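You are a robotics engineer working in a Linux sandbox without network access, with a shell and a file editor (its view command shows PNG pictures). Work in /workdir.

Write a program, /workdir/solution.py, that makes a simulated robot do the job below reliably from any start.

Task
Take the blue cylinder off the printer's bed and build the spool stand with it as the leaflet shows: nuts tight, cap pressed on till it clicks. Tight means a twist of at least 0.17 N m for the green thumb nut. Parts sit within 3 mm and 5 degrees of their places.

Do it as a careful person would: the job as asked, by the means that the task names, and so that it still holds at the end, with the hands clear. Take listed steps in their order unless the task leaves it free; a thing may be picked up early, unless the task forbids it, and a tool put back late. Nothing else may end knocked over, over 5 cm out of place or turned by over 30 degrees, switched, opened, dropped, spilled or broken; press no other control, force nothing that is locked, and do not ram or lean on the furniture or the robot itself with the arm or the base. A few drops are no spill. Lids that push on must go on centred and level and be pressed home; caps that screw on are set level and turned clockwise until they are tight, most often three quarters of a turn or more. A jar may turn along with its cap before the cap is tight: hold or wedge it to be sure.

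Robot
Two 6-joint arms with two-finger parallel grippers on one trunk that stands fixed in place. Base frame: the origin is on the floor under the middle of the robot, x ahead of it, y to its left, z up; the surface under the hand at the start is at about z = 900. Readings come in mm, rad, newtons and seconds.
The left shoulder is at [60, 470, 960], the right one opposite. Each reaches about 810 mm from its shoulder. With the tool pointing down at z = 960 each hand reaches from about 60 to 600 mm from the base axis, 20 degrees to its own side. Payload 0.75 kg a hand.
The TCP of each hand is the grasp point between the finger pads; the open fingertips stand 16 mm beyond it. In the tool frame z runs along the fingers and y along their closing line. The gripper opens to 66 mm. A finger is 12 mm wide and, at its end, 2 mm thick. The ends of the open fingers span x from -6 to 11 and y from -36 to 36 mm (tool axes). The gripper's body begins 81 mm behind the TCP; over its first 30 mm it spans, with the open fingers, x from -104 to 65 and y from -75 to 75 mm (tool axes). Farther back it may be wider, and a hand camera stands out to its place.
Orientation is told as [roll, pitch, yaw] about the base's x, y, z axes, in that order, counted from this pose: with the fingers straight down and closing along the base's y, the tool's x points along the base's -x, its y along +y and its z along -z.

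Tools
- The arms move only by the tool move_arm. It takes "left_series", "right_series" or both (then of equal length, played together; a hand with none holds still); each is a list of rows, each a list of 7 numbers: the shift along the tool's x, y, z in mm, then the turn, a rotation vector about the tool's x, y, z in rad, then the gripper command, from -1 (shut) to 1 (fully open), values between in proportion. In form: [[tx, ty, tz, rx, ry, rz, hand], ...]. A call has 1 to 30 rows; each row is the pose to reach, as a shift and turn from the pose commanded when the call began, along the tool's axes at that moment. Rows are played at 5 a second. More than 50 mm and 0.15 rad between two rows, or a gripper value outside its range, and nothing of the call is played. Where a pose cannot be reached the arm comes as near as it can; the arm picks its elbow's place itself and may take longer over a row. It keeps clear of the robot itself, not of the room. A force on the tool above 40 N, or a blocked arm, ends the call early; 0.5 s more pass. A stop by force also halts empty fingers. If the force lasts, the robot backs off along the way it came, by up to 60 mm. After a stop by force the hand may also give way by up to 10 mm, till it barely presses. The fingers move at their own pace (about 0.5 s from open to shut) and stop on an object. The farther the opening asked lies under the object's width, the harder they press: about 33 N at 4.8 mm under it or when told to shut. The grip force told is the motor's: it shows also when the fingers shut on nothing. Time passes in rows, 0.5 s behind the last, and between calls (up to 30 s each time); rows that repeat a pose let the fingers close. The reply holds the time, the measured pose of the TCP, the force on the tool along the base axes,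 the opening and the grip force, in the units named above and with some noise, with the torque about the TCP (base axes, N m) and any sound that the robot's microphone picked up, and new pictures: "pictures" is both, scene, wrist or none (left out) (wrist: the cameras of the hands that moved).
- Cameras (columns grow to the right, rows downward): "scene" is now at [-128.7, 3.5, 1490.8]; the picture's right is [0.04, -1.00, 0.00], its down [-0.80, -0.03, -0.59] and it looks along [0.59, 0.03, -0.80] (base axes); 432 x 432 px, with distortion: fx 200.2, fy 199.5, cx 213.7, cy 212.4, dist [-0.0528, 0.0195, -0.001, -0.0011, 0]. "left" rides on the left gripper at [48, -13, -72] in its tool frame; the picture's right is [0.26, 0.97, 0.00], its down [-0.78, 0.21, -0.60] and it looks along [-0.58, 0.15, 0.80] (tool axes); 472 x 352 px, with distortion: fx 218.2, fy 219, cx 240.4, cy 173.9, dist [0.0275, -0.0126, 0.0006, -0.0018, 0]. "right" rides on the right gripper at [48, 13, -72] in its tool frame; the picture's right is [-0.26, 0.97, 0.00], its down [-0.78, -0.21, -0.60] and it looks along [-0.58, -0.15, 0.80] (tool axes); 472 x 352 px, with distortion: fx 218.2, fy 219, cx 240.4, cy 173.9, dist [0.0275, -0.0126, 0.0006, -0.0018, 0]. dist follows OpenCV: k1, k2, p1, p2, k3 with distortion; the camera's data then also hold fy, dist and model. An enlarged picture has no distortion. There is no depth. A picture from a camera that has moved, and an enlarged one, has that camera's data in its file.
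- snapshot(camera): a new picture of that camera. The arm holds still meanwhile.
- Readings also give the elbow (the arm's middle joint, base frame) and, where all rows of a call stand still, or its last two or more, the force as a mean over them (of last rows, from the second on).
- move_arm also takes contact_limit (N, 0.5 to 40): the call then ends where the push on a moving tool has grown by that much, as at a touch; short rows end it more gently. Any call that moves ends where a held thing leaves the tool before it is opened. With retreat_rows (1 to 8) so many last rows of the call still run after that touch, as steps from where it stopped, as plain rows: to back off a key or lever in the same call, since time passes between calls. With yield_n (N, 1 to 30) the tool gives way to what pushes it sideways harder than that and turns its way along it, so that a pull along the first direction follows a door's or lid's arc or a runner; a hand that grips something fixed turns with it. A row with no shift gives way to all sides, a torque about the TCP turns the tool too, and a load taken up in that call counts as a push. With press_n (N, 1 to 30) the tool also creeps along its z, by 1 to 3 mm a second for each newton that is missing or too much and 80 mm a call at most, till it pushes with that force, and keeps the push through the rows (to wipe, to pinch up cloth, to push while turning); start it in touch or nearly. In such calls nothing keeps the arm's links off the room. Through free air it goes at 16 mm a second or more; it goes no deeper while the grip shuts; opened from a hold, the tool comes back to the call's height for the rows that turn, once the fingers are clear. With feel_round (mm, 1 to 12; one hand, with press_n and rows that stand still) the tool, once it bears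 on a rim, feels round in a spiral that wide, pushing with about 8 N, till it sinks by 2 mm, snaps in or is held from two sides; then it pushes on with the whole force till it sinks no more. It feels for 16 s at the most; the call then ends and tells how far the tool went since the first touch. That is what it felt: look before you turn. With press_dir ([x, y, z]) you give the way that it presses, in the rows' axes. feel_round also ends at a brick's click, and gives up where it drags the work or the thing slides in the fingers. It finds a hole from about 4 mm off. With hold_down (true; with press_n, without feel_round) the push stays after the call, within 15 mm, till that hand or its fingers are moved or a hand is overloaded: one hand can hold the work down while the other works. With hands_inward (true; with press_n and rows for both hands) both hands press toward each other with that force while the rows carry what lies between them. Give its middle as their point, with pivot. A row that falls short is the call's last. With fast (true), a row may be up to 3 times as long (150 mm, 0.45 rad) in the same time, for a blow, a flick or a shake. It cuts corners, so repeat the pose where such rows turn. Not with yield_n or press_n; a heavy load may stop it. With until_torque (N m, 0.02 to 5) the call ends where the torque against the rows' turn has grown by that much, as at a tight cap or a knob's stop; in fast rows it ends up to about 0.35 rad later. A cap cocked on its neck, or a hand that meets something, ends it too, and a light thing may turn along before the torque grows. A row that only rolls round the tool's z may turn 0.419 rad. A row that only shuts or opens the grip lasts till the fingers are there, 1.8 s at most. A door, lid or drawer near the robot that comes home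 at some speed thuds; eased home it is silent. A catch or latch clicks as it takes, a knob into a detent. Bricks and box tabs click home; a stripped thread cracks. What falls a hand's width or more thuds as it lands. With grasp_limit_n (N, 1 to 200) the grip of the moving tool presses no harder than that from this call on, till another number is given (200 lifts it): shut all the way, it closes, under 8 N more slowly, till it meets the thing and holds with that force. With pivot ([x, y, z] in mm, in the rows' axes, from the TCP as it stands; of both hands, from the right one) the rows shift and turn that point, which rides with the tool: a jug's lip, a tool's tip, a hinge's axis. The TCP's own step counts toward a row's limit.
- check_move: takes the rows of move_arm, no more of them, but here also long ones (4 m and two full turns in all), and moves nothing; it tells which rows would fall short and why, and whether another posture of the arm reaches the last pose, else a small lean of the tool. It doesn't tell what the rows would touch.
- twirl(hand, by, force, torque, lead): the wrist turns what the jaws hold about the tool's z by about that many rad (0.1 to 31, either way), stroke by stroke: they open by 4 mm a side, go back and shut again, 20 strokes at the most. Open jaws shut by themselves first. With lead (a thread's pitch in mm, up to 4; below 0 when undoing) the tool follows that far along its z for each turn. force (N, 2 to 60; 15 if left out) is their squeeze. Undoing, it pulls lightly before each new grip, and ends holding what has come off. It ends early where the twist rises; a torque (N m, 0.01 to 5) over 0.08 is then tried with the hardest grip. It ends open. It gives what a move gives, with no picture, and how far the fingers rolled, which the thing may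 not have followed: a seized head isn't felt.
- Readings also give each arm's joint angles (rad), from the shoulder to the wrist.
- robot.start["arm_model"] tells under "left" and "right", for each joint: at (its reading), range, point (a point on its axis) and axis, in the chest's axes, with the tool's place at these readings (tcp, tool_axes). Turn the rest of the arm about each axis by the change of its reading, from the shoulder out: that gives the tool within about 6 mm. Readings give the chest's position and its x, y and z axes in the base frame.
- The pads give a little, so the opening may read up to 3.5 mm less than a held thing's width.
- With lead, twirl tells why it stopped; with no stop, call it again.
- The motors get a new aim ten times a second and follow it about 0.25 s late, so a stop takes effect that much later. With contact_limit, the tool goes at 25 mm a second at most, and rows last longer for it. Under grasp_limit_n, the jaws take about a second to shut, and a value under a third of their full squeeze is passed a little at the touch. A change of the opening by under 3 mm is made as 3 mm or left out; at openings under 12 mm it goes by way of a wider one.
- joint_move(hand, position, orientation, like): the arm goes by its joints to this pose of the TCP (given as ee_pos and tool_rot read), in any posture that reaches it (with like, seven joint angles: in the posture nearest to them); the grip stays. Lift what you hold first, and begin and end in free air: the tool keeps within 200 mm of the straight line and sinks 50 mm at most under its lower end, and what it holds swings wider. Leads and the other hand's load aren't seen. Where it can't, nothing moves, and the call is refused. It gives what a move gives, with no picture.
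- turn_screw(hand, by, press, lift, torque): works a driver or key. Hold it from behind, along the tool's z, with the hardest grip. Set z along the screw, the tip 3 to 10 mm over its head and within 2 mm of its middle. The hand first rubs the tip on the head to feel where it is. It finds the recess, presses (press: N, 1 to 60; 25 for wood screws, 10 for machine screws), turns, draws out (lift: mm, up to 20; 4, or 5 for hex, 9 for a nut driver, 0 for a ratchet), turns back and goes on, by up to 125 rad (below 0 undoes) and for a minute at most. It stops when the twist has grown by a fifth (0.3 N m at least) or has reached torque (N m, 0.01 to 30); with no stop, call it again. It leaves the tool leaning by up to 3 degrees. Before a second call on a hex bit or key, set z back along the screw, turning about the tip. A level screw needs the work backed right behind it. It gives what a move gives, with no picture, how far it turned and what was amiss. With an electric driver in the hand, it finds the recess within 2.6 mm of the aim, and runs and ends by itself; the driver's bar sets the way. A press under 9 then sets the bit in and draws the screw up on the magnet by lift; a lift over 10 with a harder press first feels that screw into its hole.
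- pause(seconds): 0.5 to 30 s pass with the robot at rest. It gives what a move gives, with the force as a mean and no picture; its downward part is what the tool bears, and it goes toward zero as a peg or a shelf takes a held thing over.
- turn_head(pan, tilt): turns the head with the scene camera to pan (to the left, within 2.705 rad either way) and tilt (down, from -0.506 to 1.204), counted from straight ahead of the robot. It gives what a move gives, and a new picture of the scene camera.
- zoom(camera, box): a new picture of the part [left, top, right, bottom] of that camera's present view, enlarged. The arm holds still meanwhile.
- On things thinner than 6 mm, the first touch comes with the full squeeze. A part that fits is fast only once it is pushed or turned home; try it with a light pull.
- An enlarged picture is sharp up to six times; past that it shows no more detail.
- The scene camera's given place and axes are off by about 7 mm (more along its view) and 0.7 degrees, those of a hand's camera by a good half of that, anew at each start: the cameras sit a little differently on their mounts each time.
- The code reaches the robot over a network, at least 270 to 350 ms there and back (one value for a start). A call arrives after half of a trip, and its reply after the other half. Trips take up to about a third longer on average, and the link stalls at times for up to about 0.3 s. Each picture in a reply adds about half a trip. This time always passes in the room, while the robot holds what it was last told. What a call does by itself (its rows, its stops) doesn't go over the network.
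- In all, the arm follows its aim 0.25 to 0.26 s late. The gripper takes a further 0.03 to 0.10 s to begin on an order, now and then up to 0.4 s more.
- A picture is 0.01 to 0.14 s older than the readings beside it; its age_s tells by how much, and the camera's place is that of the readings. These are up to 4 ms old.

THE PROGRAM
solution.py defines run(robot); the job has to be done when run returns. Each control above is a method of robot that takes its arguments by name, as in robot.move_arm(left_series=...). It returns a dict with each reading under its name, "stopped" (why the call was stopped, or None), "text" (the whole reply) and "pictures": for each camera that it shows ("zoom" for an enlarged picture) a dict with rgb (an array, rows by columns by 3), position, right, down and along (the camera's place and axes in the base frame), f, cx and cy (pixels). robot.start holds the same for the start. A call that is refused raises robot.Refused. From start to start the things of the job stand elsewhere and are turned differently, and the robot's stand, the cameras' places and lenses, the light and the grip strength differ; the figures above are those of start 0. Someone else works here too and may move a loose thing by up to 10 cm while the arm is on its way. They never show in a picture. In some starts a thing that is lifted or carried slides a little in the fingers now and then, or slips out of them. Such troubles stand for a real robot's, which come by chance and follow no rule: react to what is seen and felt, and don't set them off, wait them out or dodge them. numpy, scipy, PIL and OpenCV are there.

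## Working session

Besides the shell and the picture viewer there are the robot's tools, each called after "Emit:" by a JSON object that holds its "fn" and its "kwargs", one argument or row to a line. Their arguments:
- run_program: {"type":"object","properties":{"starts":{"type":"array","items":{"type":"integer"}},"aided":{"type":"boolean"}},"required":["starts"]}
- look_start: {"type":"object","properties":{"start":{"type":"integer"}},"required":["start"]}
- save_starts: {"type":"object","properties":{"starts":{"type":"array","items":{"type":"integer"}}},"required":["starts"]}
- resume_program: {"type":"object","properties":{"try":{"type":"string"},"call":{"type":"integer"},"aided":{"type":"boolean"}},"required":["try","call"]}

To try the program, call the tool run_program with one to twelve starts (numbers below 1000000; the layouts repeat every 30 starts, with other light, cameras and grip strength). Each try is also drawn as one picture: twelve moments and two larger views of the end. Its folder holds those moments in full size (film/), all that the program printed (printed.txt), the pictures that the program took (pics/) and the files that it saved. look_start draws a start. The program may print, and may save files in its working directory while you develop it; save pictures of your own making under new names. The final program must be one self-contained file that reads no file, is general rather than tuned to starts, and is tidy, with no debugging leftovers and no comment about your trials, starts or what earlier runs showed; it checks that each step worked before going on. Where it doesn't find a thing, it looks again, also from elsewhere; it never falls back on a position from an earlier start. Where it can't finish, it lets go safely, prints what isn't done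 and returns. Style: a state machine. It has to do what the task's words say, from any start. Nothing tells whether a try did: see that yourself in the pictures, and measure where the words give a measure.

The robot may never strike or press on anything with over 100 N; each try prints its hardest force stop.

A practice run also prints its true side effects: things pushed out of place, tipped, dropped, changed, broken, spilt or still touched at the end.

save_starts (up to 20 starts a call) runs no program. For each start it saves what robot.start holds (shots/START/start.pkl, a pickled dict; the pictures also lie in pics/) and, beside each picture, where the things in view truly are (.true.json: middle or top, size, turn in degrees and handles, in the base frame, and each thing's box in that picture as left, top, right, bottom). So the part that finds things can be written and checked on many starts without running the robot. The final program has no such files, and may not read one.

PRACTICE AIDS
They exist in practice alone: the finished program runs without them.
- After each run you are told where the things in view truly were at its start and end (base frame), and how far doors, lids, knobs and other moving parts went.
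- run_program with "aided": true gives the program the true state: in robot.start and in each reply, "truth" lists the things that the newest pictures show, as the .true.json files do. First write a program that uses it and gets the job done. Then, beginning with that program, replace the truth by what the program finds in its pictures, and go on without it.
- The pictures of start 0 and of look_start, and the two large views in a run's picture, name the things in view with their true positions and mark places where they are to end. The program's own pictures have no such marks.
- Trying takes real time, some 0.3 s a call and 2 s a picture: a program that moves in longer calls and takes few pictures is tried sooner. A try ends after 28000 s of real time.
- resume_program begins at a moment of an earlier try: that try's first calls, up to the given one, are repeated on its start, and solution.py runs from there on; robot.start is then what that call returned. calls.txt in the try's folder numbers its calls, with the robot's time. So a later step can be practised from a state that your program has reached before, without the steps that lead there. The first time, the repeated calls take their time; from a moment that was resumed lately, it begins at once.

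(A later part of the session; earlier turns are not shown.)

```bash
cd /workdir && ls -la . src dev && wc -l src/*.py dev/*.py
```

```text
.:
total 104
drwxr-xr-x  8 agent agent  4096 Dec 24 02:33 .
drwxr-xr-x 22 root  root   4096 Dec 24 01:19 ..
-rwxr-xr-x  1 agent agent   155 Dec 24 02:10 build.sh
drwxr-xr-x  2 agent agent  4096 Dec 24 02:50 dev
drwxr-xr-x  2 agent agent  4096 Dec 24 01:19 pics
drwxr-xr-x 22 agent agent  4096 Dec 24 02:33 runs
drwxr-xr-x 32 agent agent  4096 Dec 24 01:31 shots
-rw-r--r--  1 agent agent 65256 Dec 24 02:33 solution.py
drwxr-xr-x  2 agent agent  4096 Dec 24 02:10 src
drwxr-xr-x  3 agent agent  4096 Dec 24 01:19 start0

dev:
total 108
drwxr-xr-x 2 agent agent 4096 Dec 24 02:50 .
drwxr-xr-x 8 agent agent 4096 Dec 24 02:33 ..
-rw-r--r-- 1 agent agent  916 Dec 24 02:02 core.py
-rw-r--r-- 1 agent agent 1274 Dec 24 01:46 fric.py
-rw-r--r-- 1 agent agent 1512 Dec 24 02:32 fric2.py
-rw-r--r-- 1 agent agent 1143 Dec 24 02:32 fric3.py
-rw-r--r-- 1 agent agent 1104 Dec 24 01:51 gbase.py
-rw-r--r-- 1 agent agent 2718 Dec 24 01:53 gparts.py
-rw-r--r-- 1 agent agent  882 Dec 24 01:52 kcal.py
-rw-r--r-- 1 agent agent 2431 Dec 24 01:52 kcal2.py
-rw-r--r-- 1 agent agent  653 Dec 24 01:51 kin0.py
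-rw-r--r-- 1 agent agent  863 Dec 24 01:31 layouts.py
-rw-r--r-- 1 agent agent 4578 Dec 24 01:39 lib0.py
-rw-r--r-- 1 agent agent 1361 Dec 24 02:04 meas.py
-rw-r--r-- 1 agent agent 1734 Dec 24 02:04 meas2.py
-rw-r--r-- 1 agent agent  750 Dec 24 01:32 mont.py
-rw-r--r-- 1 agent agent  810 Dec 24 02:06 reach.py
-rw-r--r-- 1 agent agent 1540 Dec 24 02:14 rep.py
-rw-r--r-- 1 agent agent 1494 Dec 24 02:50 resid.py
-rw-r--r-- 1 agent agent 4184 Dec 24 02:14 tail.py
-rw-r--r-- 1 agent agent 1576 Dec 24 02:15 tplan.py
-rw-r--r-- 1 agent agent 1111 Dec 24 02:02 tsurvey.py
-rw-r--r-- 1 agent agent 9218 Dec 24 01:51 vis0.py

src:
total 80
drwxr-xr-x 2 agent agent  4096 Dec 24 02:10 .
drwxr-xr-x 8 agent agent  4096 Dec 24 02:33 ..
-rw-r--r-- 1 agent agent  6583 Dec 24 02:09 10_geometry.py
-rw-r--r-- 1 agent agent 10316 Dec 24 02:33 20_shapes.py
-rw-r--r-- 1 agent agent 10914 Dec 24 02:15 30_vision.py
-rw-r--r-- 1 agent agent  7007 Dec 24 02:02 40_belief.py
-rw-r--r-- 1 agent agent  9385 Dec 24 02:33 50_arm.py
-rw-r--r-- 1 agent agent  7429 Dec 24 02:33 60_plan.py
-rw-r--r-- 1 agent agent  9438 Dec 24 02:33 70_job.py
   180 src/10_geometry.py
   197 src/20_shapes.py
   202 src/30_vision.py
   152 src/40_belief.py
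   193 src/50_arm.py
   162 src/60_plan.py
   209 src/70_job.py
    13 dev/core.py
    27 dev/fric.py
    25 dev/fric2.py
    22 dev/fric3.py
    18 dev/gbase.py
    39 dev/gparts.py
    19 dev/kcal.py
    34 dev/kcal2.py
    16 dev/kin0.py
    12 dev/layouts.py
    86 dev/lib0.py
    24 dev/meas.py
    22 dev/meas2.py
    13 dev/mont.py
    11 dev/reach.py
    27 dev/rep.py
    26 dev/resid.py
    74 dev/tail.py
    23 dev/tplan.py
    16 dev/tsurvey.py
   151 dev/vis0.py
  1993 total
```

```bash
cd /workdir && cat src/10_geometry.py src/20_shapes.py
```

```text
"""Builds the spool stand: cylinder, clamp, two nuts, bearing, platter, cap.

The outlines of the parts are fitted to the pictures, and one Kalman filter turns the fits into
the places of the parts together with the errors of the joints and cameras. A state machine plans,
makes and checks one step of the leaflet after the other. Lengths are in mm, angles in rad.
"""
import itertools
from dataclasses import dataclass, field

import cv2
import numpy as np
from scipy.spatial.transform import Rotation

TABLE_Z = 900.0
SIDES = ("left", "right")
UP = np.array([0.0, 0.0, 1.0])


class Setback(Exception):
    """A step did not work out, and the state machine has to take stock."""


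# ---------------------------------------------------------------- poses

def frame(place=(0, 0, 0), axes=None):
    pose = np.eye(4)
    pose[:3, 3] = place
    if axes is not None:
        pose[:3, :3] = axes
    return pose


def turned(x=0.0, y=0.0, z=0.0):
    """The pose that is turned by this rotation vector."""
    return frame(axes=cv2.Rodrigues(np.array([x, y, z], float))[0])


def raised(pose, height):
    return frame(UP * height) @ pose


def inverse(pose):
    return frame(-pose[:3, :3].T @ pose[:3, 3], pose[:3, :3].T)


def carry(pose, points):
    return np.asarray(points) @ pose[:3, :3].T + pose[:3, 3]


def from_twist(twist):
    return frame(twist[:3]) @ turned(*twist[3:])


def to_twist(pose):
    return np.r_[pose[:3, 3], Rotation.from_matrix(pose[:3, :3]).as_rotvec()]


def blend(start, end, share):
    return start @ from_twist(share * to_twist(inverse(start) @ end))


def adjoint(pose):
    """Takes a small twist from the pose's own axes to those of its parent."""
    axes = pose[:3, :3]
    return np.block([[axes, np.cross(pose[:3, 3], axes.T).T], [np.zeros((3, 3)), axes]])


def bearing_of(vector):
    return float(np.arctan2(vector[1], vector[0]))


def tilt_of(pose):
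    return float(np.arccos(np.clip(pose[2, 2], -1, 1)))


def wrapped(angle, period=2 * np.pi):
    return (angle + period / 2) % period - period / 2


def length(vectors):
    return np.linalg.norm(vectors, axis=-1)


def circle(radius, height, count):
    angles = np.arange(count) * 2 * np.pi / count
    return np.c_[radius * np.cos(angles), radius * np.sin(angles), np.full(count, float(height))]


# ---------------------------------------------------------------- the arm's build

SHOULDER = {"left": np.array([60.0, 470.0, 960.0]), "right": np.array([60.0, -470.0, 960.0])}
UPPER_ARM, FOREARM, HAND, ELBOW_CRANK = 305.85, 300.0, 199.71, 0.196
JOINT_AXIS = (2, 1, 1, 2, 1, 2)
JOINT_LOW = np.array([-2.9, -1.6, 0.46, -1.25, -1.6, -2.85])
JOINT_HIGH = np.array([2.9, 1.17, 2.85, 1.25, 2.08, 2.85])
FULL_OPENING, FINGERTIP = 66.0, 16.0


def link_frames(side, q):
    """The frames of waist, shoulder, elbow, forearm, wrist and tool."""
    waist = frame(SHOULDER[side]) @ turned(z=q[0])
    shoulder = waist @ turned(y=q[1])
    elbow = shoulder @ frame(UPPER_ARM * np.array([np.sin(ELBOW_CRANK), 0, np.cos(ELBOW_CRANK)])) @ turned(y=q[2])
    forearm = elbow @ frame(UP * FOREARM) @ turned(z=q[3])
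    wrist = forearm @ turned(y=q[4])
    return waist, shoulder, elbow, forearm, wrist, wrist @ frame(UP * HAND) @ turned(z=q[5])


def tool_at(side, q):
    return link_frames(side, q)[-1]


def joint_twists(side, q):
    """How each joint moves the tool, as twists about the base's origin."""
    return np.array([np.r_[np.cross(link[:3, 3], link[:3, axis]), link[:3, axis]]
                     for link, axis in zip(link_frames(side, q), JOINT_AXIS)]).T


def joints_for(side, pose):
    """The joint angles for a pose of the tool, or None where it is out of reach."""
    wrist = pose[:3, 3] - HAND * pose[:3, 2] - SHOULDER[side]
    span = length(wrist)
    cosine = (span ** 2 - UPPER_ARM ** 2 - FOREARM ** 2) / (2 * UPPER_ARM * FOREARM)
    if abs(cosine) > 0.985:
        return None
    bend = np.arccos(cosine)
    upper = np.arccos(wrist[2] / span) - np.arctan2(FOREARM * np.sin(bend), UPPER_ARM + FOREARM * cosine)
    rest = (turned(z=bearing_of(wrist)) @ turned(y=upper + bend))[:3, :3].T @ pose[:3, :3]
    roll = np.arctan(rest[1, 2] * rest[0, 2] / max(rest[0, 2] ** 2, 0.0025))
    rest = turned(z=-roll)[:3, :3] @ rest
    if abs(rest[1, 2]) > 0.02:
        return None
    return np.array([bearing_of(wrist), upper - ELBOW_CRANK, bend + ELBOW_CRANK, roll,
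                     np.arctan2(rest[0, 2], rest[2, 2]), np.arctan2(rest[1, 0], rest[1, 1])])


def tool_pose(place, heading, lean):
    """Fingers that close level and across the heading, and lean from straight down towards it."""
    return frame(place) @ turned(z=heading) @ turned(y=np.pi - lean)


def heading_to(side, place):
    return bearing_of(np.asarray(place)[:2] - SHOULDER[side][:2])


def camera_mount(side):
    sign = 1 if side == "left" else -1
    axes = [[0.256 * sign, 0.9667, 0], [-0.7757, 0.2055 * sign, -0.5967], [-0.5768, 0.1528 * sign, 0.8025]]
    return frame((48.2, -12.9 * sign, -72), Rotation.from_matrix(np.transpose(axes)).as_matrix())


FINGER_BALLS = np.array([(x * sign, y, z, radius) for sign in (-1, 1) for x, y, z, radius in (
    (3, 1, 12, 4), (5, 3, 3, 5), (6, 5, -8, 7), (8, 7, -21, 9), (10, 9, -36, 12), (11, 10, -53, 13),
    (10, 10, -70, 13))], float)
PALM_BALLS = np.array([(x, y, -97, 16) for x in (-13, 13) for y in range(-60, 61, 20)]
                      + [(x, y, z, 22) for x, z in ((-83, -103), (-52, -116)) for y in (-13, 13)]
                      + [(51, y, -78, 14) for y in (-13, 13)]
                      + [(0, 0, z, 36) for z in (-135, -168, -200)], float)


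def finger_faces(opening):
    """For each finger the planes (normal, offset) that bound it, in the tool's frame."""
    half = opening / 2
    faces = np.array([(0, 0, 1, FINGERTIP + 1.5), (1, 0, 0.295, 12.5), (-1, 0, 0.295, 12.5),
                      (0, -1, 0, -half), (0, 1, 0.29, half + 9.5), (0, 0, -1, 75)])
    return faces, faces * (1, -1, 1, 1)


def body_balls(side, q, opening):
    """Balls (x, y, z, radius) that cover the fingers first, then the hand and the arm."""
    _, shoulder, elbow, forearm, _, tool = link_frames(side, q)
    finger = FINGER_BALLS + (0, opening / 2, 0, 0)
    hand = np.vstack([finger, finger * (1, -1, 1, 1), PALM_BALLS])
    return np.vstack([
        np.c_[carry(tool, hand[:, :3]), hand[:, 3]],
        np.c_[carry(forearm, [(-5, 0, -35), (-8, 0, -70)]), np.full(2, 40)],
        np.c_[carry(elbow, np.arange(0, 201, 33)[:, None] * UP), np.full(7, 30)],
        np.c_[np.linspace(shoulder[:3, 3], elbow[:3, 3], 6), np.full(6, 42)]])


# ---------------------------------------------------------------- shapes
# Each solid gives its outline as seen from an eye: points, tangents, outward normals and the
# sign of the step in the picture's channel on the way out (0: either).

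class Lathe:
    """A turned solid; its profile (radius, height) runs outwards, upwards and back inwards."""

    def __init__(self, profile, x=0.0, step=-1, skip=()):
        self.profile, self.origin = np.array(profile, float), np.array([x, 0.0, 0.0])
        self.step, self.skip = step, skip
        self.runs = np.roll(self.profile, -1, 0) - self.profile
        self.normals = self.runs[:, ::-1] * (1, -1) / length(self.runs)[:, None]
        cells = np.round((self.profile + (0, 1)) * 5).astype(np.int32)
        self.section = cv2.fillPoly(np.zeros(cells.max(0)[::-1] + 2, np.uint8), [cells], 1)

    def holds(self, points):
        rows = np.clip((points[..., 2] + 1.1) * 5, 0, self.section.shape[0] - 1)
        radius = np.hypot(points[..., 0] - self.origin[0], points[..., 1])
        columns = np.minimum((radius + 0.1) * 5, self.section.shape[1] - 1)
        return self.section[rows.astype(int), columns.astype(int)] > 0

    def outline(self, eye):
        eye = eye - self.origin
        for i, (radius, height) in enumerate(self.profile):
            before, after, run = self.normals[i - 1], self.normals[i], self.runs[i]
            if radius > 0 and i not in self.skip and before[0] * after[1] > before[1] * after[0]:
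                out = circle(1, 0, int(20 + 2.2 * radius))
                points = out * radius + UP * height
                faces = [((eye - points) * (out * n[0] + UP * n[1])).sum(1) > 0 for n in (before, after)]
                points, out = points[faces[0] != faces[1]], out[faces[0] != faces[1]]
                mean = (before + after) / length(before + after)
                yield points + self.origin, np.cross(UP, out), out * mean[0] + UP * mean[1], self.step
            if radius > 0 and after[0] > 0.1:
                cosine = (radius - (eye[2] - height) * after[1] / after[0]) / max(length(eye[:2]), 1e-6)
                count = max(1, int(length(run) / (1.2 if radius < 13 else 2.5)))
                shares = (np.arange(count)[:, None] + 0.5) / count
                for sign in (-1, 1) if abs(cosine) < 1 else ():
                    out = turned(z=bearing_of(eye) + sign * np.arccos(cosine))[:3, 0]
                    along = out * run[0] + UP * run[1]
                    yield (self.origin + out * radius + UP * height + shares * along, along / length(along),
                           out * after[0] + UP * after[1], self.step)


class Block:
    """A box; with no step it only hides what lies behind it."""

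    def __init__(self, low, high, step=-1, pose=np.eye(4)):
        self.ends, self.step, self.pose = np.array([low, high], float), step, pose

    def holds(self, points):
        points = carry(inverse(self.pose), points)
        return ((points > self.ends[0]) & (points < self.ends[1])).all(-1)

    def distance(self, points):
        beyond = abs(carry(inverse(self.pose), points) - self.ends.mean(0)) - (self.ends[1] - self.ends[0]) / 2
        return length(np.maximum(beyond, 0)) + np.minimum(beyond.max(-1), 0)

    def skin(self):
        return carry(self.pose, list(itertools.product(*self.ends.T)))

    def outline(self, eye):
        axes = self.pose[:3, :3].T
        for a, i, j in itertools.product(range(3), (0, 1), (0, 1)) if self.step is not None else ():
            b, c = (a + 1) % 3, (a + 2) % 3
            along = np.arange(self.ends[0, a] + 2, self.ends[1, a] - 1.5, 3.5)
            points = np.zeros((len(along), 3))
            points[:, a], points[:, b], points[:, c] = along, self.ends[i, b], self.ends[j, c]
            points = carry(self.pose, points)
            one, other = axes[b] * (2 * i - 1), axes[c] * (2 * j - 1)
            rim = ((eye - points) @ one > 0) != ((eye - points) @ other > 0)
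            yield points[rim], axes[a], (one + other) / np.sqrt(2), self.step


class Rim:
    """A circle on a flat face, across which the shade changes."""

    def __init__(self, radius, height, step, pose=np.eye(4)):
        count = int(20 + 2 * radius)
        self.points = carry(pose, circle(radius, height, count))
        self.out, self.axis, self.step = circle(1, 0, count) @ pose[:3, :3].T, pose[:3, 2], step

    def holds(self, points):
        return np.zeros(points.shape[:-1], bool)

    def outline(self, eye):
        sight = eye - self.points
        seen = sight @ self.axis > 0.12 * length(sight)
        yield self.points[seen], np.cross(self.axis, self.out[seen]), self.out[seen], self.step


class Drum:
    """A plain cylinder to keep clear of."""

    def __init__(self, radius, low, high, x=0.0):
        self.radius, self.low, self.high, self.x = radius, low, high, x

    def distance(self, points):
        out = np.hypot(points[..., 0] - self.x, points[..., 1]) - self.radius
        over = np.maximum(points[..., 2] - self.high, self.low - points[..., 2])
        return np.hypot(np.maximum(out, 0), np.maximum(over, 0)) + np.minimum(np.maximum(out, over), 0)

    def skin(self):
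        heights = np.linspace(self.low, self.high, 2 + int((self.high - self.low) / 25))
        return np.vstack([circle(self.radius, z, int(6 + self.radius / 3)) for z in heights]) + (self.x, 0, 0)


@dataclass
class Shape:
    channel: str
    solids: list
    bulk: list
    marks: tuple = ()
    heading_marks: tuple = ()
    headings: tuple = (0.0,)

    def __post_init__(self):
        self.skin = np.vstack([solid.skin() for solid in self.bulk])
        self.round = not any(isinstance(solid, Block) for solid in self.solids)


def ring_marks(*pairs):
    """Pairs of circles (radius, height); the channel is stronger on the first than on the second."""
    return tuple(np.vstack([circle(*pair[k], 16) for pair in pairs]) for k in (0, 1))


STUD_X, STUD_TOP, PLATE_TOP, POST_HEIGHT, CYLINDER_HEIGHT, BED_HEIGHT = 62.0, 63.0, 14.0, 32.0, 136.0, 93.0
HALF_TURN = tuple(np.radians(np.arange(-90, 90, 3)))
PLATE_EDGE = np.array([(x, y * 55, 8) for x in range(-75, 76, 25) for y in (-1, 1)]
                      + [(x * 90, y, 8) for x in (-1, 1) for y in range(-40, 41, 20)], float)
CLAMP_SPINE = np.array([(x * sign, 0, 31) for x in (40, 46, 52, 68) for sign in (-1, 1)] * 2, float)
SHAFT_SPINE = np.array([(0, 0, z) for z in range(55, 130, 10)] * 2, float)
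ACROSS = np.repeat([(0, 1.0, 0), (0, -1.0, 0)], 8, axis=0)
SHEET = frame((0, 0, 3)) @ turned(y=-1.06)
PANEL = SHEET @ frame((46.5, 0, 0))
LABEL = np.array([(0, y, 386) for y in (-125, -110, -90, 90, 110, 125)], float)

SHAPES = {
    "base": Shape(
        "grey", [Block((-89.7, -54.5, 2.3), (89.7, 54.5, 12.9), 1), Rim(32.85, 18.6, 1), Rim(36.7, 18.6, -1)]
        + [Lathe([(0, 36), (2.85, 36), (2.85, 61.6), (1.5, 63), (0, 63)], x, 0, (1,)) for x in (-STUD_X, STUD_X)],
        [Block((-90, -55, 0), (90, 55, PLATE_TOP)), Drum(37, 0, 19)]
        + [Drum(3, 0, STUD_TOP, x) for x in (-STUD_X, STUD_X)],
        ring_marks(((34.8, 18.6), (26, 18.6)), ((34.8, 18.6), (43, 18.6))),
        (PLATE_EDGE * (1.14, 1.22, 1), PLATE_EDGE * (0.92, 0.86, 1)), HALF_TURN),
    "cylinder": Shape(
        "blue", [Lathe([(0, 0), (30.5, 0), (31, 0.5), (31, 10.5), (15, 47.3), (14.8, 130), (10, 136), (0, 136)])],
        [Drum(31, 0, 22), Drum(24, 22, 42), Drum(15, 42, CYLINDER_HEIGHT)],
        (np.vstack([SHAFT_SPINE, circle(25, 3, 16)[4:13], (0, 0, 128)]),
         np.vstack([SHAFT_SPINE + 22 * ACROSS, circle(39, 0, 16)[4:13], (0, 0, 150)]))),
    "clamp": Shape(
        "red", [Lathe([(29, 23), (31, 23), (31, 33.6), (23.2, 50), (16, 50), (16, 48)]),
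                Block((29, -8.8, 25.5), (55, 8.8, 31.6)), Block((-55, -8.8, 25.5), (-29, 8.8, 31.6))]
        + [Lathe([(0, 0), (9.2, 0), (9.2, 31.5), (8.5, 32.2), (0, 32.2)], x) for x in (-STUD_X, STUD_X)],
        [Drum(31, 23, 40), Drum(26, 40, 50)] + [Drum(9.5, 0, POST_HEIGHT, x) for x in (-62, 62)]
        + [Drum(10, 25, POST_HEIGHT, x) for x in (-49, -37, 37, 49)],
        ring_marks(((19.5, 50), (54, 35)), ((26, 42), (54, 35))),
        (CLAMP_SPINE, CLAMP_SPINE + 28 * ACROSS), HALF_TURN),
    "nut": Shape(
        "green", [Lathe([(0, 0), (7.8, 0), (7.8, 4.6), (11.5, 4.6), (12.3, 5.4), (12.3, 13.1), (10.4, 15), (0, 15)]),
                  Rim(3.3, 15, 1)],
        [Drum(12.5, 0, 15)], ring_marks(((8, 15), (24, 8)))),
    "bearing": Shape(
        "grey", [Lathe([(16.5, 0), (27.3, 0), (27.3, 12), (16.5, 12)], step=0, skip=range(4)),
                 Rim(16.7, 12, 0), Rim(19.5, 12, -1), Rim(24.3, 12, 1), Rim(27.2, 12, 0)],
        [Drum(27.5, 0, 12)], ring_marks(((18, 12), (21.9, 12)), ((25.9, 12), (21.9, 12)))),
    "platter": Shape(
        "grey", [Lathe([(16.2, 0), (50, 0), (50, 4), (25, 4), (25, 52), (16.2, 52)], step=0, skip=range(6)),
                 Rim(16.2, 52, 1), Rim(24.7, 52, -1), Rim(50, 4, -1)],
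        [Drum(50, 0, 4), Drum(25, 4, 52)],
        ring_marks(((20.5, 52), (13, 52)), ((22, 52), (8, 52)), ((45, 4), (56, 2)))),
    "cap": Shape(
        "red", [Lathe([(0, 0), (21.1, 0), (21.1, 17.8), (18, 21.1), (0, 21.1)])],
        [Drum(21, 0, 21)], ring_marks(((15, 21), (36, 10)), ((6, 21), (36, 10)))),
    "leaflet": Shape(
        "grey", [Block((-34.3, -56, 0), (34.3, 56, 0.1), 1, PANEL), Rim(31.1, 0.2, -1, PANEL),
                 Block((0, -78, -4), (299, 342, -1), None, SHEET)],
        [Block((-3, -79, -6), (302, 343, 2), pose=SHEET), Block((0, -79, 0), (193, 343, 4))],
        (carry(PANEL, circle(23, 0, 16)[[1, 3, 5, 7, 9, 11, 13, 15] * 2]),
         carry(PANEL, [(x, y, 0) for x in (-27, -18, 18, 27) for y in (-48, -38, 38, 48)]))),
    "printer": Shape(
        "grey", [Block((0, -130.5, 376), (0.1, 130.5, 396))],
        [Block((-6, 125, 0), (130, 180, 430)), Block((-22, -400, 0), (150, -187, 430)),
         Block((-6, -190, 345), (130, 130, 430)), Block((10, -190, 272), (130, 80, 350)),
         Block((-45, -122, 0), (160, 62, 92)), Block((-73, -92, 0), (0, 33, 68)), Block((-6, -190, 0), (130, 130, 60))],
        (np.vstack([LABEL, LABEL, LABEL[[0, 5] * 3]]),
         np.vstack([LABEL + 16 * UP, LABEL - 16 * UP, LABEL[[0, 5] * 3] * (1, 1.1, 1)]))),
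}


def kind_of(name):
    return name.split()[0]


def shape_of(name):
    return SHAPES[kind_of(name)]
```

```bash
cd /workdir && cat src/30_vision.py src/40_belief.py
```

```text
# ---------------------------------------------------------------- pictures

class View:
    """One picture, split into channels that each bring out a kind of part."""

    def __init__(self, camera, picture, balls=np.zeros((0, 4)), wedges=()):
        self.camera, self.rgb = camera, picture["rgb"]
        self.size = np.array(self.rgb.shape[1::-1])
        self.focal = np.array([picture["f"], picture.get("fy", picture["f"])])
        self.centre = np.array([picture["cx"], picture["cy"]])
        self.distortion = picture.get("dist", np.zeros(5))
        self.balls, self.wedges = balls, wedges
        image = cv2.GaussianBlur(self.rgb.astype(np.float32), (0, 0), 0.7)
        pale = image[(image.min(2) > 0.62 * image.max(2)) & (image.min(2) > 50) & (image.max(2) < 245)]
        if len(pale) > 500:
            image /= np.median(pale / pale.mean(1, keepdims=True), axis=0)
        red, green, blue = image.transpose(2, 0, 1)
        self.channels = {"grey": (red + green + blue) / 3, "red": red - green, "blue": blue - red,
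                         "green": green - (red + blue) / 2}

    def pixels(self, points):
        """Where points, given in the camera's frame, lie in the picture."""
        depth = np.maximum(points[..., 2], 1.0)
        x, y = points[..., 0] / depth, points[..., 1] / depth
        k1, k2, p1, p2 = self.distortion[:4]
        square = np.minimum(x * x + y * y, 3)
        bulge = 1 + k1 * square + k2 * square ** 2 + 2 * np.clip(p1 * y + p2 * x, -0.02, 0.02)
        return np.stack([x * bulge + p2 * square, y * bulge + p1 * square], -1) * self.focal + self.centre

    def shows(self, pixels):
        return ((pixels > 3) & (pixels < self.size - 4)).all(-1)

    def sees(self, points):
        """Which points lie in the picture with none of the robot's balls and wedges in front of them."""
        free = self.shows(self.pixels(points)) & (points[:, 2] > 15)
        shares = np.clip(points @ self.balls[:, :3].T / length(points)[:, None] ** 2, 0, 1)
        free &= (length(shares[..., None] * points[:, None] - self.balls[:, :3]) > self.balls[:, 3]).all(1)
        for faces in self.wedges:
            rates = points @ faces[:, :3].T + 1e-9
            shares = faces[:, 3] / rates
            free &= np.where(rates < 0, shares, 0).max(1) >= np.where(rates > 0, shares, 1).min(1).clip(max=1)
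        return free

    def slopes(self, pose, points):
        """How the pixels of a body's points move with each part of its twist."""
        here = self.pixels(carry(pose, points))
        return np.stack([self.pixels(carry(pose @ from_twist(step), points)) - here
                         for step in np.eye(6) * 1e-4], -1) / 1e-4


def sample(image, pixels):
    return cv2.remap(image, pixels.astype(np.float32), None, cv2.INTER_LINEAR, borderMode=cv2.BORDER_REPLICATE)


class Outline:
    """The edges of a shape that a view should show, with the shape at a pose in the camera's frame."""

    SIGHT_STEPS = np.r_[np.arange(1.5, 16, 1.0), np.arange(16, 170, 2.5)][:, None]

    def __init__(self, view, shape, pose, others):
        eye = inverse(pose)[:3, 3]
        rows = [np.c_[points, np.broadcast_to(along, points.shape), np.broadcast_to(out, points.shape),
                      np.full(len(points), step)]
                for solid in shape.solids for points, along, out, step in solid.outline(eye)]
        rows = np.vstack(rows + [np.zeros((0, 10))])
        self.whole = len(rows)
        rows = rows[view.sees(carry(pose, rows[:, :3]))]
        sight = (eye - rows[:, :3]) / length(eye - rows[:, :3])[:, None]
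        rays = (rows[:, :3] + 0.3 * (rows[:, 6:9] + UP * (rows[:, 8:9] >= 0)))[:, None] \
            + sight[:, None] * np.minimum(self.SIGHT_STEPS, length(eye - rows[:, :3])[:, None, None])
        free = np.ones(len(rows), bool)
        for other, where in [(shape, pose)] + others:
            local = carry(inverse(where) @ pose, rays)
            for solid in other.solids:
                free &= ~solid.holds(local).any(1)
        rows = rows[free]
        self.points, self.steps = rows[:, :3], rows[:, 9]
        self.pixels = view.pixels(carry(pose, self.points))
        along, out = (view.pixels(carry(pose, self.points + 0.1 * rows[:, k:k + 3])) - self.pixels for k in (3, 6))
        self.along = along / np.maximum(length(along), 1e-9)[:, None]
        across = self.along[:, ::-1] * (-1, 1)
        self.across = across * np.sign((across * out).sum(1))[:, None]

    def signed(self, slopes):
        return np.where(self.steps[:, None] == 0, abs(slopes), slopes * self.steps[:, None])

    def best_shift(self, image, spread):
        """The shift in the picture, within about this covariance, that puts most of it on edges."""
        reach = min(3 * np.sqrt(np.linalg.eigvalsh(spread)[1]), 120)
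        stride = max(1.5, reach / 30)
        line = np.arange(-np.ceil(reach / stride), np.ceil(reach / stride) + 1) * stride
        shifts = np.stack(np.meshgrid(line, line), -1).reshape(-1, 2)
        image = cv2.GaussianBlur(image, (0, 0), stride * 0.6)
        ahead, behind = (sample(image, (self.pixels + s * self.across)[:, None] + shifts) for s in (stride, -stride))
        score = np.sqrt(np.clip(self.signed(ahead - behind), 0, 50)).mean(0)
        score *= 1 - 0.015 * (shifts @ np.linalg.inv(spread) * shifts).sum(1)
        return shifts[score.argmax()]

    def nearest_edges(self, view, channel, pixels, reach, grain):
        """For each point the pixel of the edge across it, whether there is one, and its strength."""
        offsets = np.arange(-reach - 1, reach + 1.01, 0.5)

        def steps(image, span):
            ahead, behind = (sum(sample(image, (pixels + k * self.along)[:, None]
                                        + self.across[:, None] * (offsets + shift)[:, None]) for k in (-1, 0, 1))
                             for shift in (span, -span))
            return (ahead - behind) / 3

        slopes = self.signed(steps(view.channels[channel], 0.5))
        if channel == "grey":
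            slopes -= self.signed(steps(view.channels[channel], 4)).clip(0) / 8
        else:
            hue = np.clip(self.signed(steps(view.channels[channel], 5 * grain)) / 25, 0, 1)
            slopes = hue * np.hypot(slopes.clip(0), steps(view.channels["grey"], 0.5))
        before, here, after = slopes[:, :-2], slopes[:, 1:-1], slopes[:, 2:]
        peaks = (here >= before) & (here > after) & (here > 2.2)
        score = peaks * np.sqrt(abs(here)) * np.exp(-0.5 * (offsets[1:-1] / reach) ** 2)
        best = np.arange(len(score)), score.argmax(1)
        fine = 0.25 * (before - after)[best] / np.minimum((before - 2 * here + after)[best], -1e-3)
        found = score[best] > 0
        return pixels + self.across * (found * (offsets[1:-1][best[1]] + fine))[:, None], found, here[best]


@dataclass
class Fit:
    """A shape's pose in the camera's frame, with what the picture alone says about it."""
    pose: np.ndarray
    quality: float = 0.0
    share: float = 0.0
    contrast: float = 0.0
    information: np.ndarray = None
    pull: np.ndarray = None

    @property
    def good(self):
        return self.quality > 0.6 and self.contrast > 4.5


def fit_shape(view, shape, guess, spread, others=()):
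    """Moves a shape from a guess with this covariance until its outline lies on the picture's edges."""
    image, pose, firmness = view.channels[shape.channel], guess, np.linalg.inv(spread)
    outline = Outline(view, shape, pose, list(others))
    if len(outline.points) < 12:
        return Fit(pose)
    middle = outline.points.mean(0, keepdims=True) * (UP if shape.round else 1)
    scale = view.focal[0] / length(carry(pose, middle))[0]
    slopes = view.slopes(pose, middle)[0]
    blur = slopes @ spread @ slopes.T + np.eye(2)
    if np.trace(blur) > 8:
        pose = pose @ from_twist(spread @ slopes.T @ np.linalg.solve(blur, outline.best_shift(image, blur)))
    grain = np.hypot(0.3, 0.12 * scale)
    reaches = [36, 30, 24, 20] * int(np.trace(blur) > (25 * grain) ** 2) + [16, 10, 6, 4]
    for stage, reach in enumerate(np.ceil(np.array(reaches) * grain)):
        if stage % 2 == 0:
            outline = Outline(view, shape, pose, list(others))
        if len(outline.points) < 12:
            return Fit(pose)
        edges, found, strength = outline.nearest_edges(
            view, shape.channel, view.pixels(carry(pose, outline.points)), reach, grain)
        slopes = np.einsum("nk,nkj->nj", outline.across, view.slopes(pose, outline.points))
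        slopes[:, 5] *= not shape.round
        for _ in range(5):
            misses = ((edges - view.pixels(carry(pose, outline.points))) * outline.across).sum(1)
            weights = found / (1 + (3 * misses / reach) ** 2) ** 2 * min(0.3, 16 / len(found)) / grain ** 2
            information, pull = slopes.T @ (slopes * weights[:, None]), slopes.T @ (weights * misses)
            step = np.linalg.solve(information + firmness, pull + firmness @ to_twist(inverse(pose) @ guess))
            pose = pose @ from_twist(step)
    on_edge = found & (abs(misses) < 2.6 * grain)
    contrast = float(np.median(strength[on_edge])) if on_edge.any() else 0.0
    return Fit(pose, on_edge.mean(), len(found) / outline.whole, contrast, information, pull - information @ step)


def candidates(view, camera, shape, level, region, count):
    """Upright poses on a level, within a region (low and high corner), where a shape's marks show best."""
    to_camera, image = inverse(camera), view.channels[shape.channel]
    pad = int(max(abs(points[:, :2]).max() for points in shape.marks)) + 1
    low, size = np.array(region[0], int), (np.array(region[1]) - region[0]).astype(int)
    grid = np.stack(np.meshgrid(*(np.arange(-pad, n + pad) for n in size), indexing="ij"), -1) + low
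    flat = (grid @ to_camera[:3, :2].T + to_camera[:3, 3]).astype(np.float32)
    layers = {}

    def shade(point):
        x, y, z = np.round(point + (pad, pad, level)).astype(int)
        if z not in layers:
            pixels = view.pixels(flat + to_camera[:3, 2] * z)
            layers[z] = np.where(view.shows(pixels), sample(image, pixels), np.nan)
        return layers[z][x:x + size[0], y:y + size[1]]

    score = sum(np.nan_to_num(np.tanh((shade(a) - shade(b)) / 35)) for a, b in zip(*shape.marks)) / len(shape.marks[0])
    for _ in range(count):
        x, y = np.unravel_index(score.argmax(), score.shape)
        if score[x, y] < 0.2:
            return
        score[max(x - 15, 0):x + 16, max(y - 15, 0):y + 16] = 0
        poses = [frame((*(low + (x, y)), level)) @ turned(z=heading) for heading in shape.headings]
        if shape.heading_marks:
            strong, weak = (sample(image, np.array([view.pixels(carry(to_camera @ pose, points)) for pose in poses]))
                            for points in shape.heading_marks)
            poses = [poses[np.tanh((strong - weak) / 60).sum(1).argmax()]]
        yield poses[0]


# ---------------------------------------------------------------- what is where

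RESTING = (8, 8, 0.2, 0.002, 0.002, 0.08)
JOINT_ERROR = (0.02, 0.008, 0.012, 0.05, 0.05, 0.06)
WOBBLE = np.array([0.4, 0.4, 0.5, 0.003, 0.003, 0.003])
FIT_FLOOR = np.diag(np.square([0.1, 0.1, 0.1, 0.002, 0.002, 0.002]))


class Belief:
    """A Kalman filter over a tree of poses: hands, cameras and things, and the joints' zero errors."""

    def __init__(self):
        self.parent, self.local, self.slot = {}, {}, {}
        self.spread = np.zeros((0, 0))
        self.read = {}
        self.zero = {side: np.zeros(6) for side in SIDES}
        for side in SIDES:
            self.reset(side + " joints", JOINT_ERROR)
            self.put(side, None, np.eye(4), WOBBLE)
            self.put(side + " camera", side, camera_mount(side), (3, 3, 4, 0.006, 0.006, 0.006))

    def reset(self, name, sigma):
        if name not in self.slot:
            self.slot[name] = slice(len(self.spread), len(self.spread) + 6)
            self.spread = np.pad(self.spread, (0, 6))
        self.spread[self.slot[name]] = self.spread[:, self.slot[name]] = 0
        self.loosen(name, sigma)

    def loosen(self, name, sigma):
        self.spread[self.slot[name], self.slot[name]] += np.diag(np.square(sigma))

    def put(self, name, parent, local, sigma):
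        self.parent[name], self.local[name] = parent, local
        self.reset(name, sigma)

    def forget(self, name):
        self.parent.pop(name, None)
        self.local.pop(name, None)

    def things(self):
        return [name for name in self.local if kind_of(name) in SHAPES]

    def joints(self, side):
        return self.read[side] + self.zero[side]

    def arm_moved(self, side, reading):
        """Takes a new reading of the joints; what was known of the hand's wobble fades with the way."""
        keep = np.exp(-length(reading - self.read.get(side, reading)) / 0.5)
        self.read[side] = reading
        self.local[side] = blend(np.eye(4), self.local[side], keep)
        self.spread[self.slot[side]] *= keep
        self.spread[:, self.slot[side]] *= keep
        self.loosen(side, WOBBLE * np.sqrt(1 - keep ** 2))

    def pose(self, name):
        if name is None:
            return np.eye(4)
        above = tool_at(name, self.joints(name)) if name in SIDES else self.pose(self.parent[name])
        return above @ self.local[name]

    def place(self, name):
        return self.pose(name)[:3, 3]

    def sensitivity(self, name):
        if name is None:
            return np.zeros((6, len(self.spread)))
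        rows = self.sensitivity(self.parent[name])
        rows[:, self.slot[name]] = adjoint(self.pose(name))
        if name in SIDES:
            rows[:, self.slot[name + " joints"]] = joint_twists(name, self.joints(name))
        return rows

    def relative(self, name, other):
        """A pose in another's frame, and how its twist depends on the filter's errors."""
        pose = self.pose(name)
        slopes = adjoint(inverse(pose)) @ (self.sensitivity(name) - self.sensitivity(other))
        return inverse(self.pose(other)) @ pose, slopes

    def attach(self, name, parent):
        self.local[name], slopes = self.relative(name, parent)
        self.parent[name] = parent
        change = np.eye(len(self.spread))
        change[self.slot[name]] = slopes
        self.spread = change @ self.spread @ change.T

    def correct(self, slopes, misses, noise, gate=np.inf):
        """The Kalman update; it is left out where the misses are beyond the gate."""
        weight = np.linalg.inv(slopes @ self.spread @ slopes.T + noise)
        if misses @ weight @ misses > gate:
            return False
        gain = self.spread @ slopes.T @ weight
        change = gain @ misses
        self.spread = self.spread - gain @ slopes @ self.spread
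        self.spread = (self.spread + self.spread.T) / 2
        for name in self.local:
            self.local[name] = self.local[name] @ from_twist(change[self.slot[name]])
        for side in SIDES:
            self.zero[side] += change[self.slot[side + " joints"]]
        return True

    def others_in(self, view, name, place):
        """The known things that may stand between a view's camera and a place."""
        camera = self.pose(view.camera)
        way = np.linspace(place, camera[:3, 3], 30)
        return [(shape_of(other), inverse(camera) @ self.pose(other)) for other in self.things()
                if other != name and self.distance(other, way).min() < 95]

    def distance(self, name, points):
        local = carry(inverse(self.pose(name)), points)
        return np.min([solid.distance(local) for solid in shape_of(name).bulk], axis=0)

    def match(self, view, name):
        guess, slopes = self.relative(name, view.camera)
        spread = 2 * slopes @ self.spread @ slopes.T + 9 * FIT_FLOOR
        return fit_shape(view, shape_of(name), guess, spread, self.others_in(view, name, self.place(name)))

    def accept(self, view, name, fit):
        """Learns from a fit, if it is a good one and agrees with what is known."""
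        if not fit.good:
            return False
        guess, slopes = self.relative(name, view.camera)
        values, vectors = np.linalg.eigh(fit.information)
        vectors, roots = vectors[:, values > 1e-4].T, np.sqrt(values[values > 1e-4])
        whiten = roots[:, None] * vectors
        misses = whiten @ to_twist(inverse(guess) @ fit.pose) + vectors @ fit.pull / roots
        return self.correct(whiten @ slopes, misses, np.eye(len(roots)) + whiten @ FIT_FLOOR @ whiten.T, gate=40)

    def see(self, view, name):
        return self.accept(view, name, self.match(view, name))

    def discover(self, views, name, region, level=TABLE_Z, sigma=RESTING):
        """Looks for a thing that stands upright anywhere in a region, and tells whether it was found."""
        self.forget(name)
        twins = [self.place(other) for other in self.things() if kind_of(other) == kind_of(name)]
        found = []
        for view in views:
            for pose in candidates(view, self.pose(view.camera), shape_of(name), level, region, 3 + len(twins)):
                if all(length(pose[:2, 3] - twin[:2]) > 18 for twin in twins):
                    self.put(name, None, pose, np.multiply(sigma, 0.3))
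                    guess, slopes = self.relative(name, view.camera)
                    spread = self.spread[self.slot[name], self.slot[name]] + 100 * FIT_FLOOR
                    fit = fit_shape(view, shape_of(name), guess, spread, self.others_in(view, name, pose[:3, 3]))
                    if fit.good and fit.share > 0.4:
                        found.append((fit.quality * (fit.share * min(fit.contrast, 15)) ** 0.3, view, pose, fit))
        for _, view, pose, fit in sorted(found, key=lambda entry: -entry[0]):
            self.put(name, None, pose, np.multiply(sigma, (4, 4, 1, 1, 1, 4)))
            if self.accept(view, name, fit):
                return True
        self.forget(name)
        return False
```

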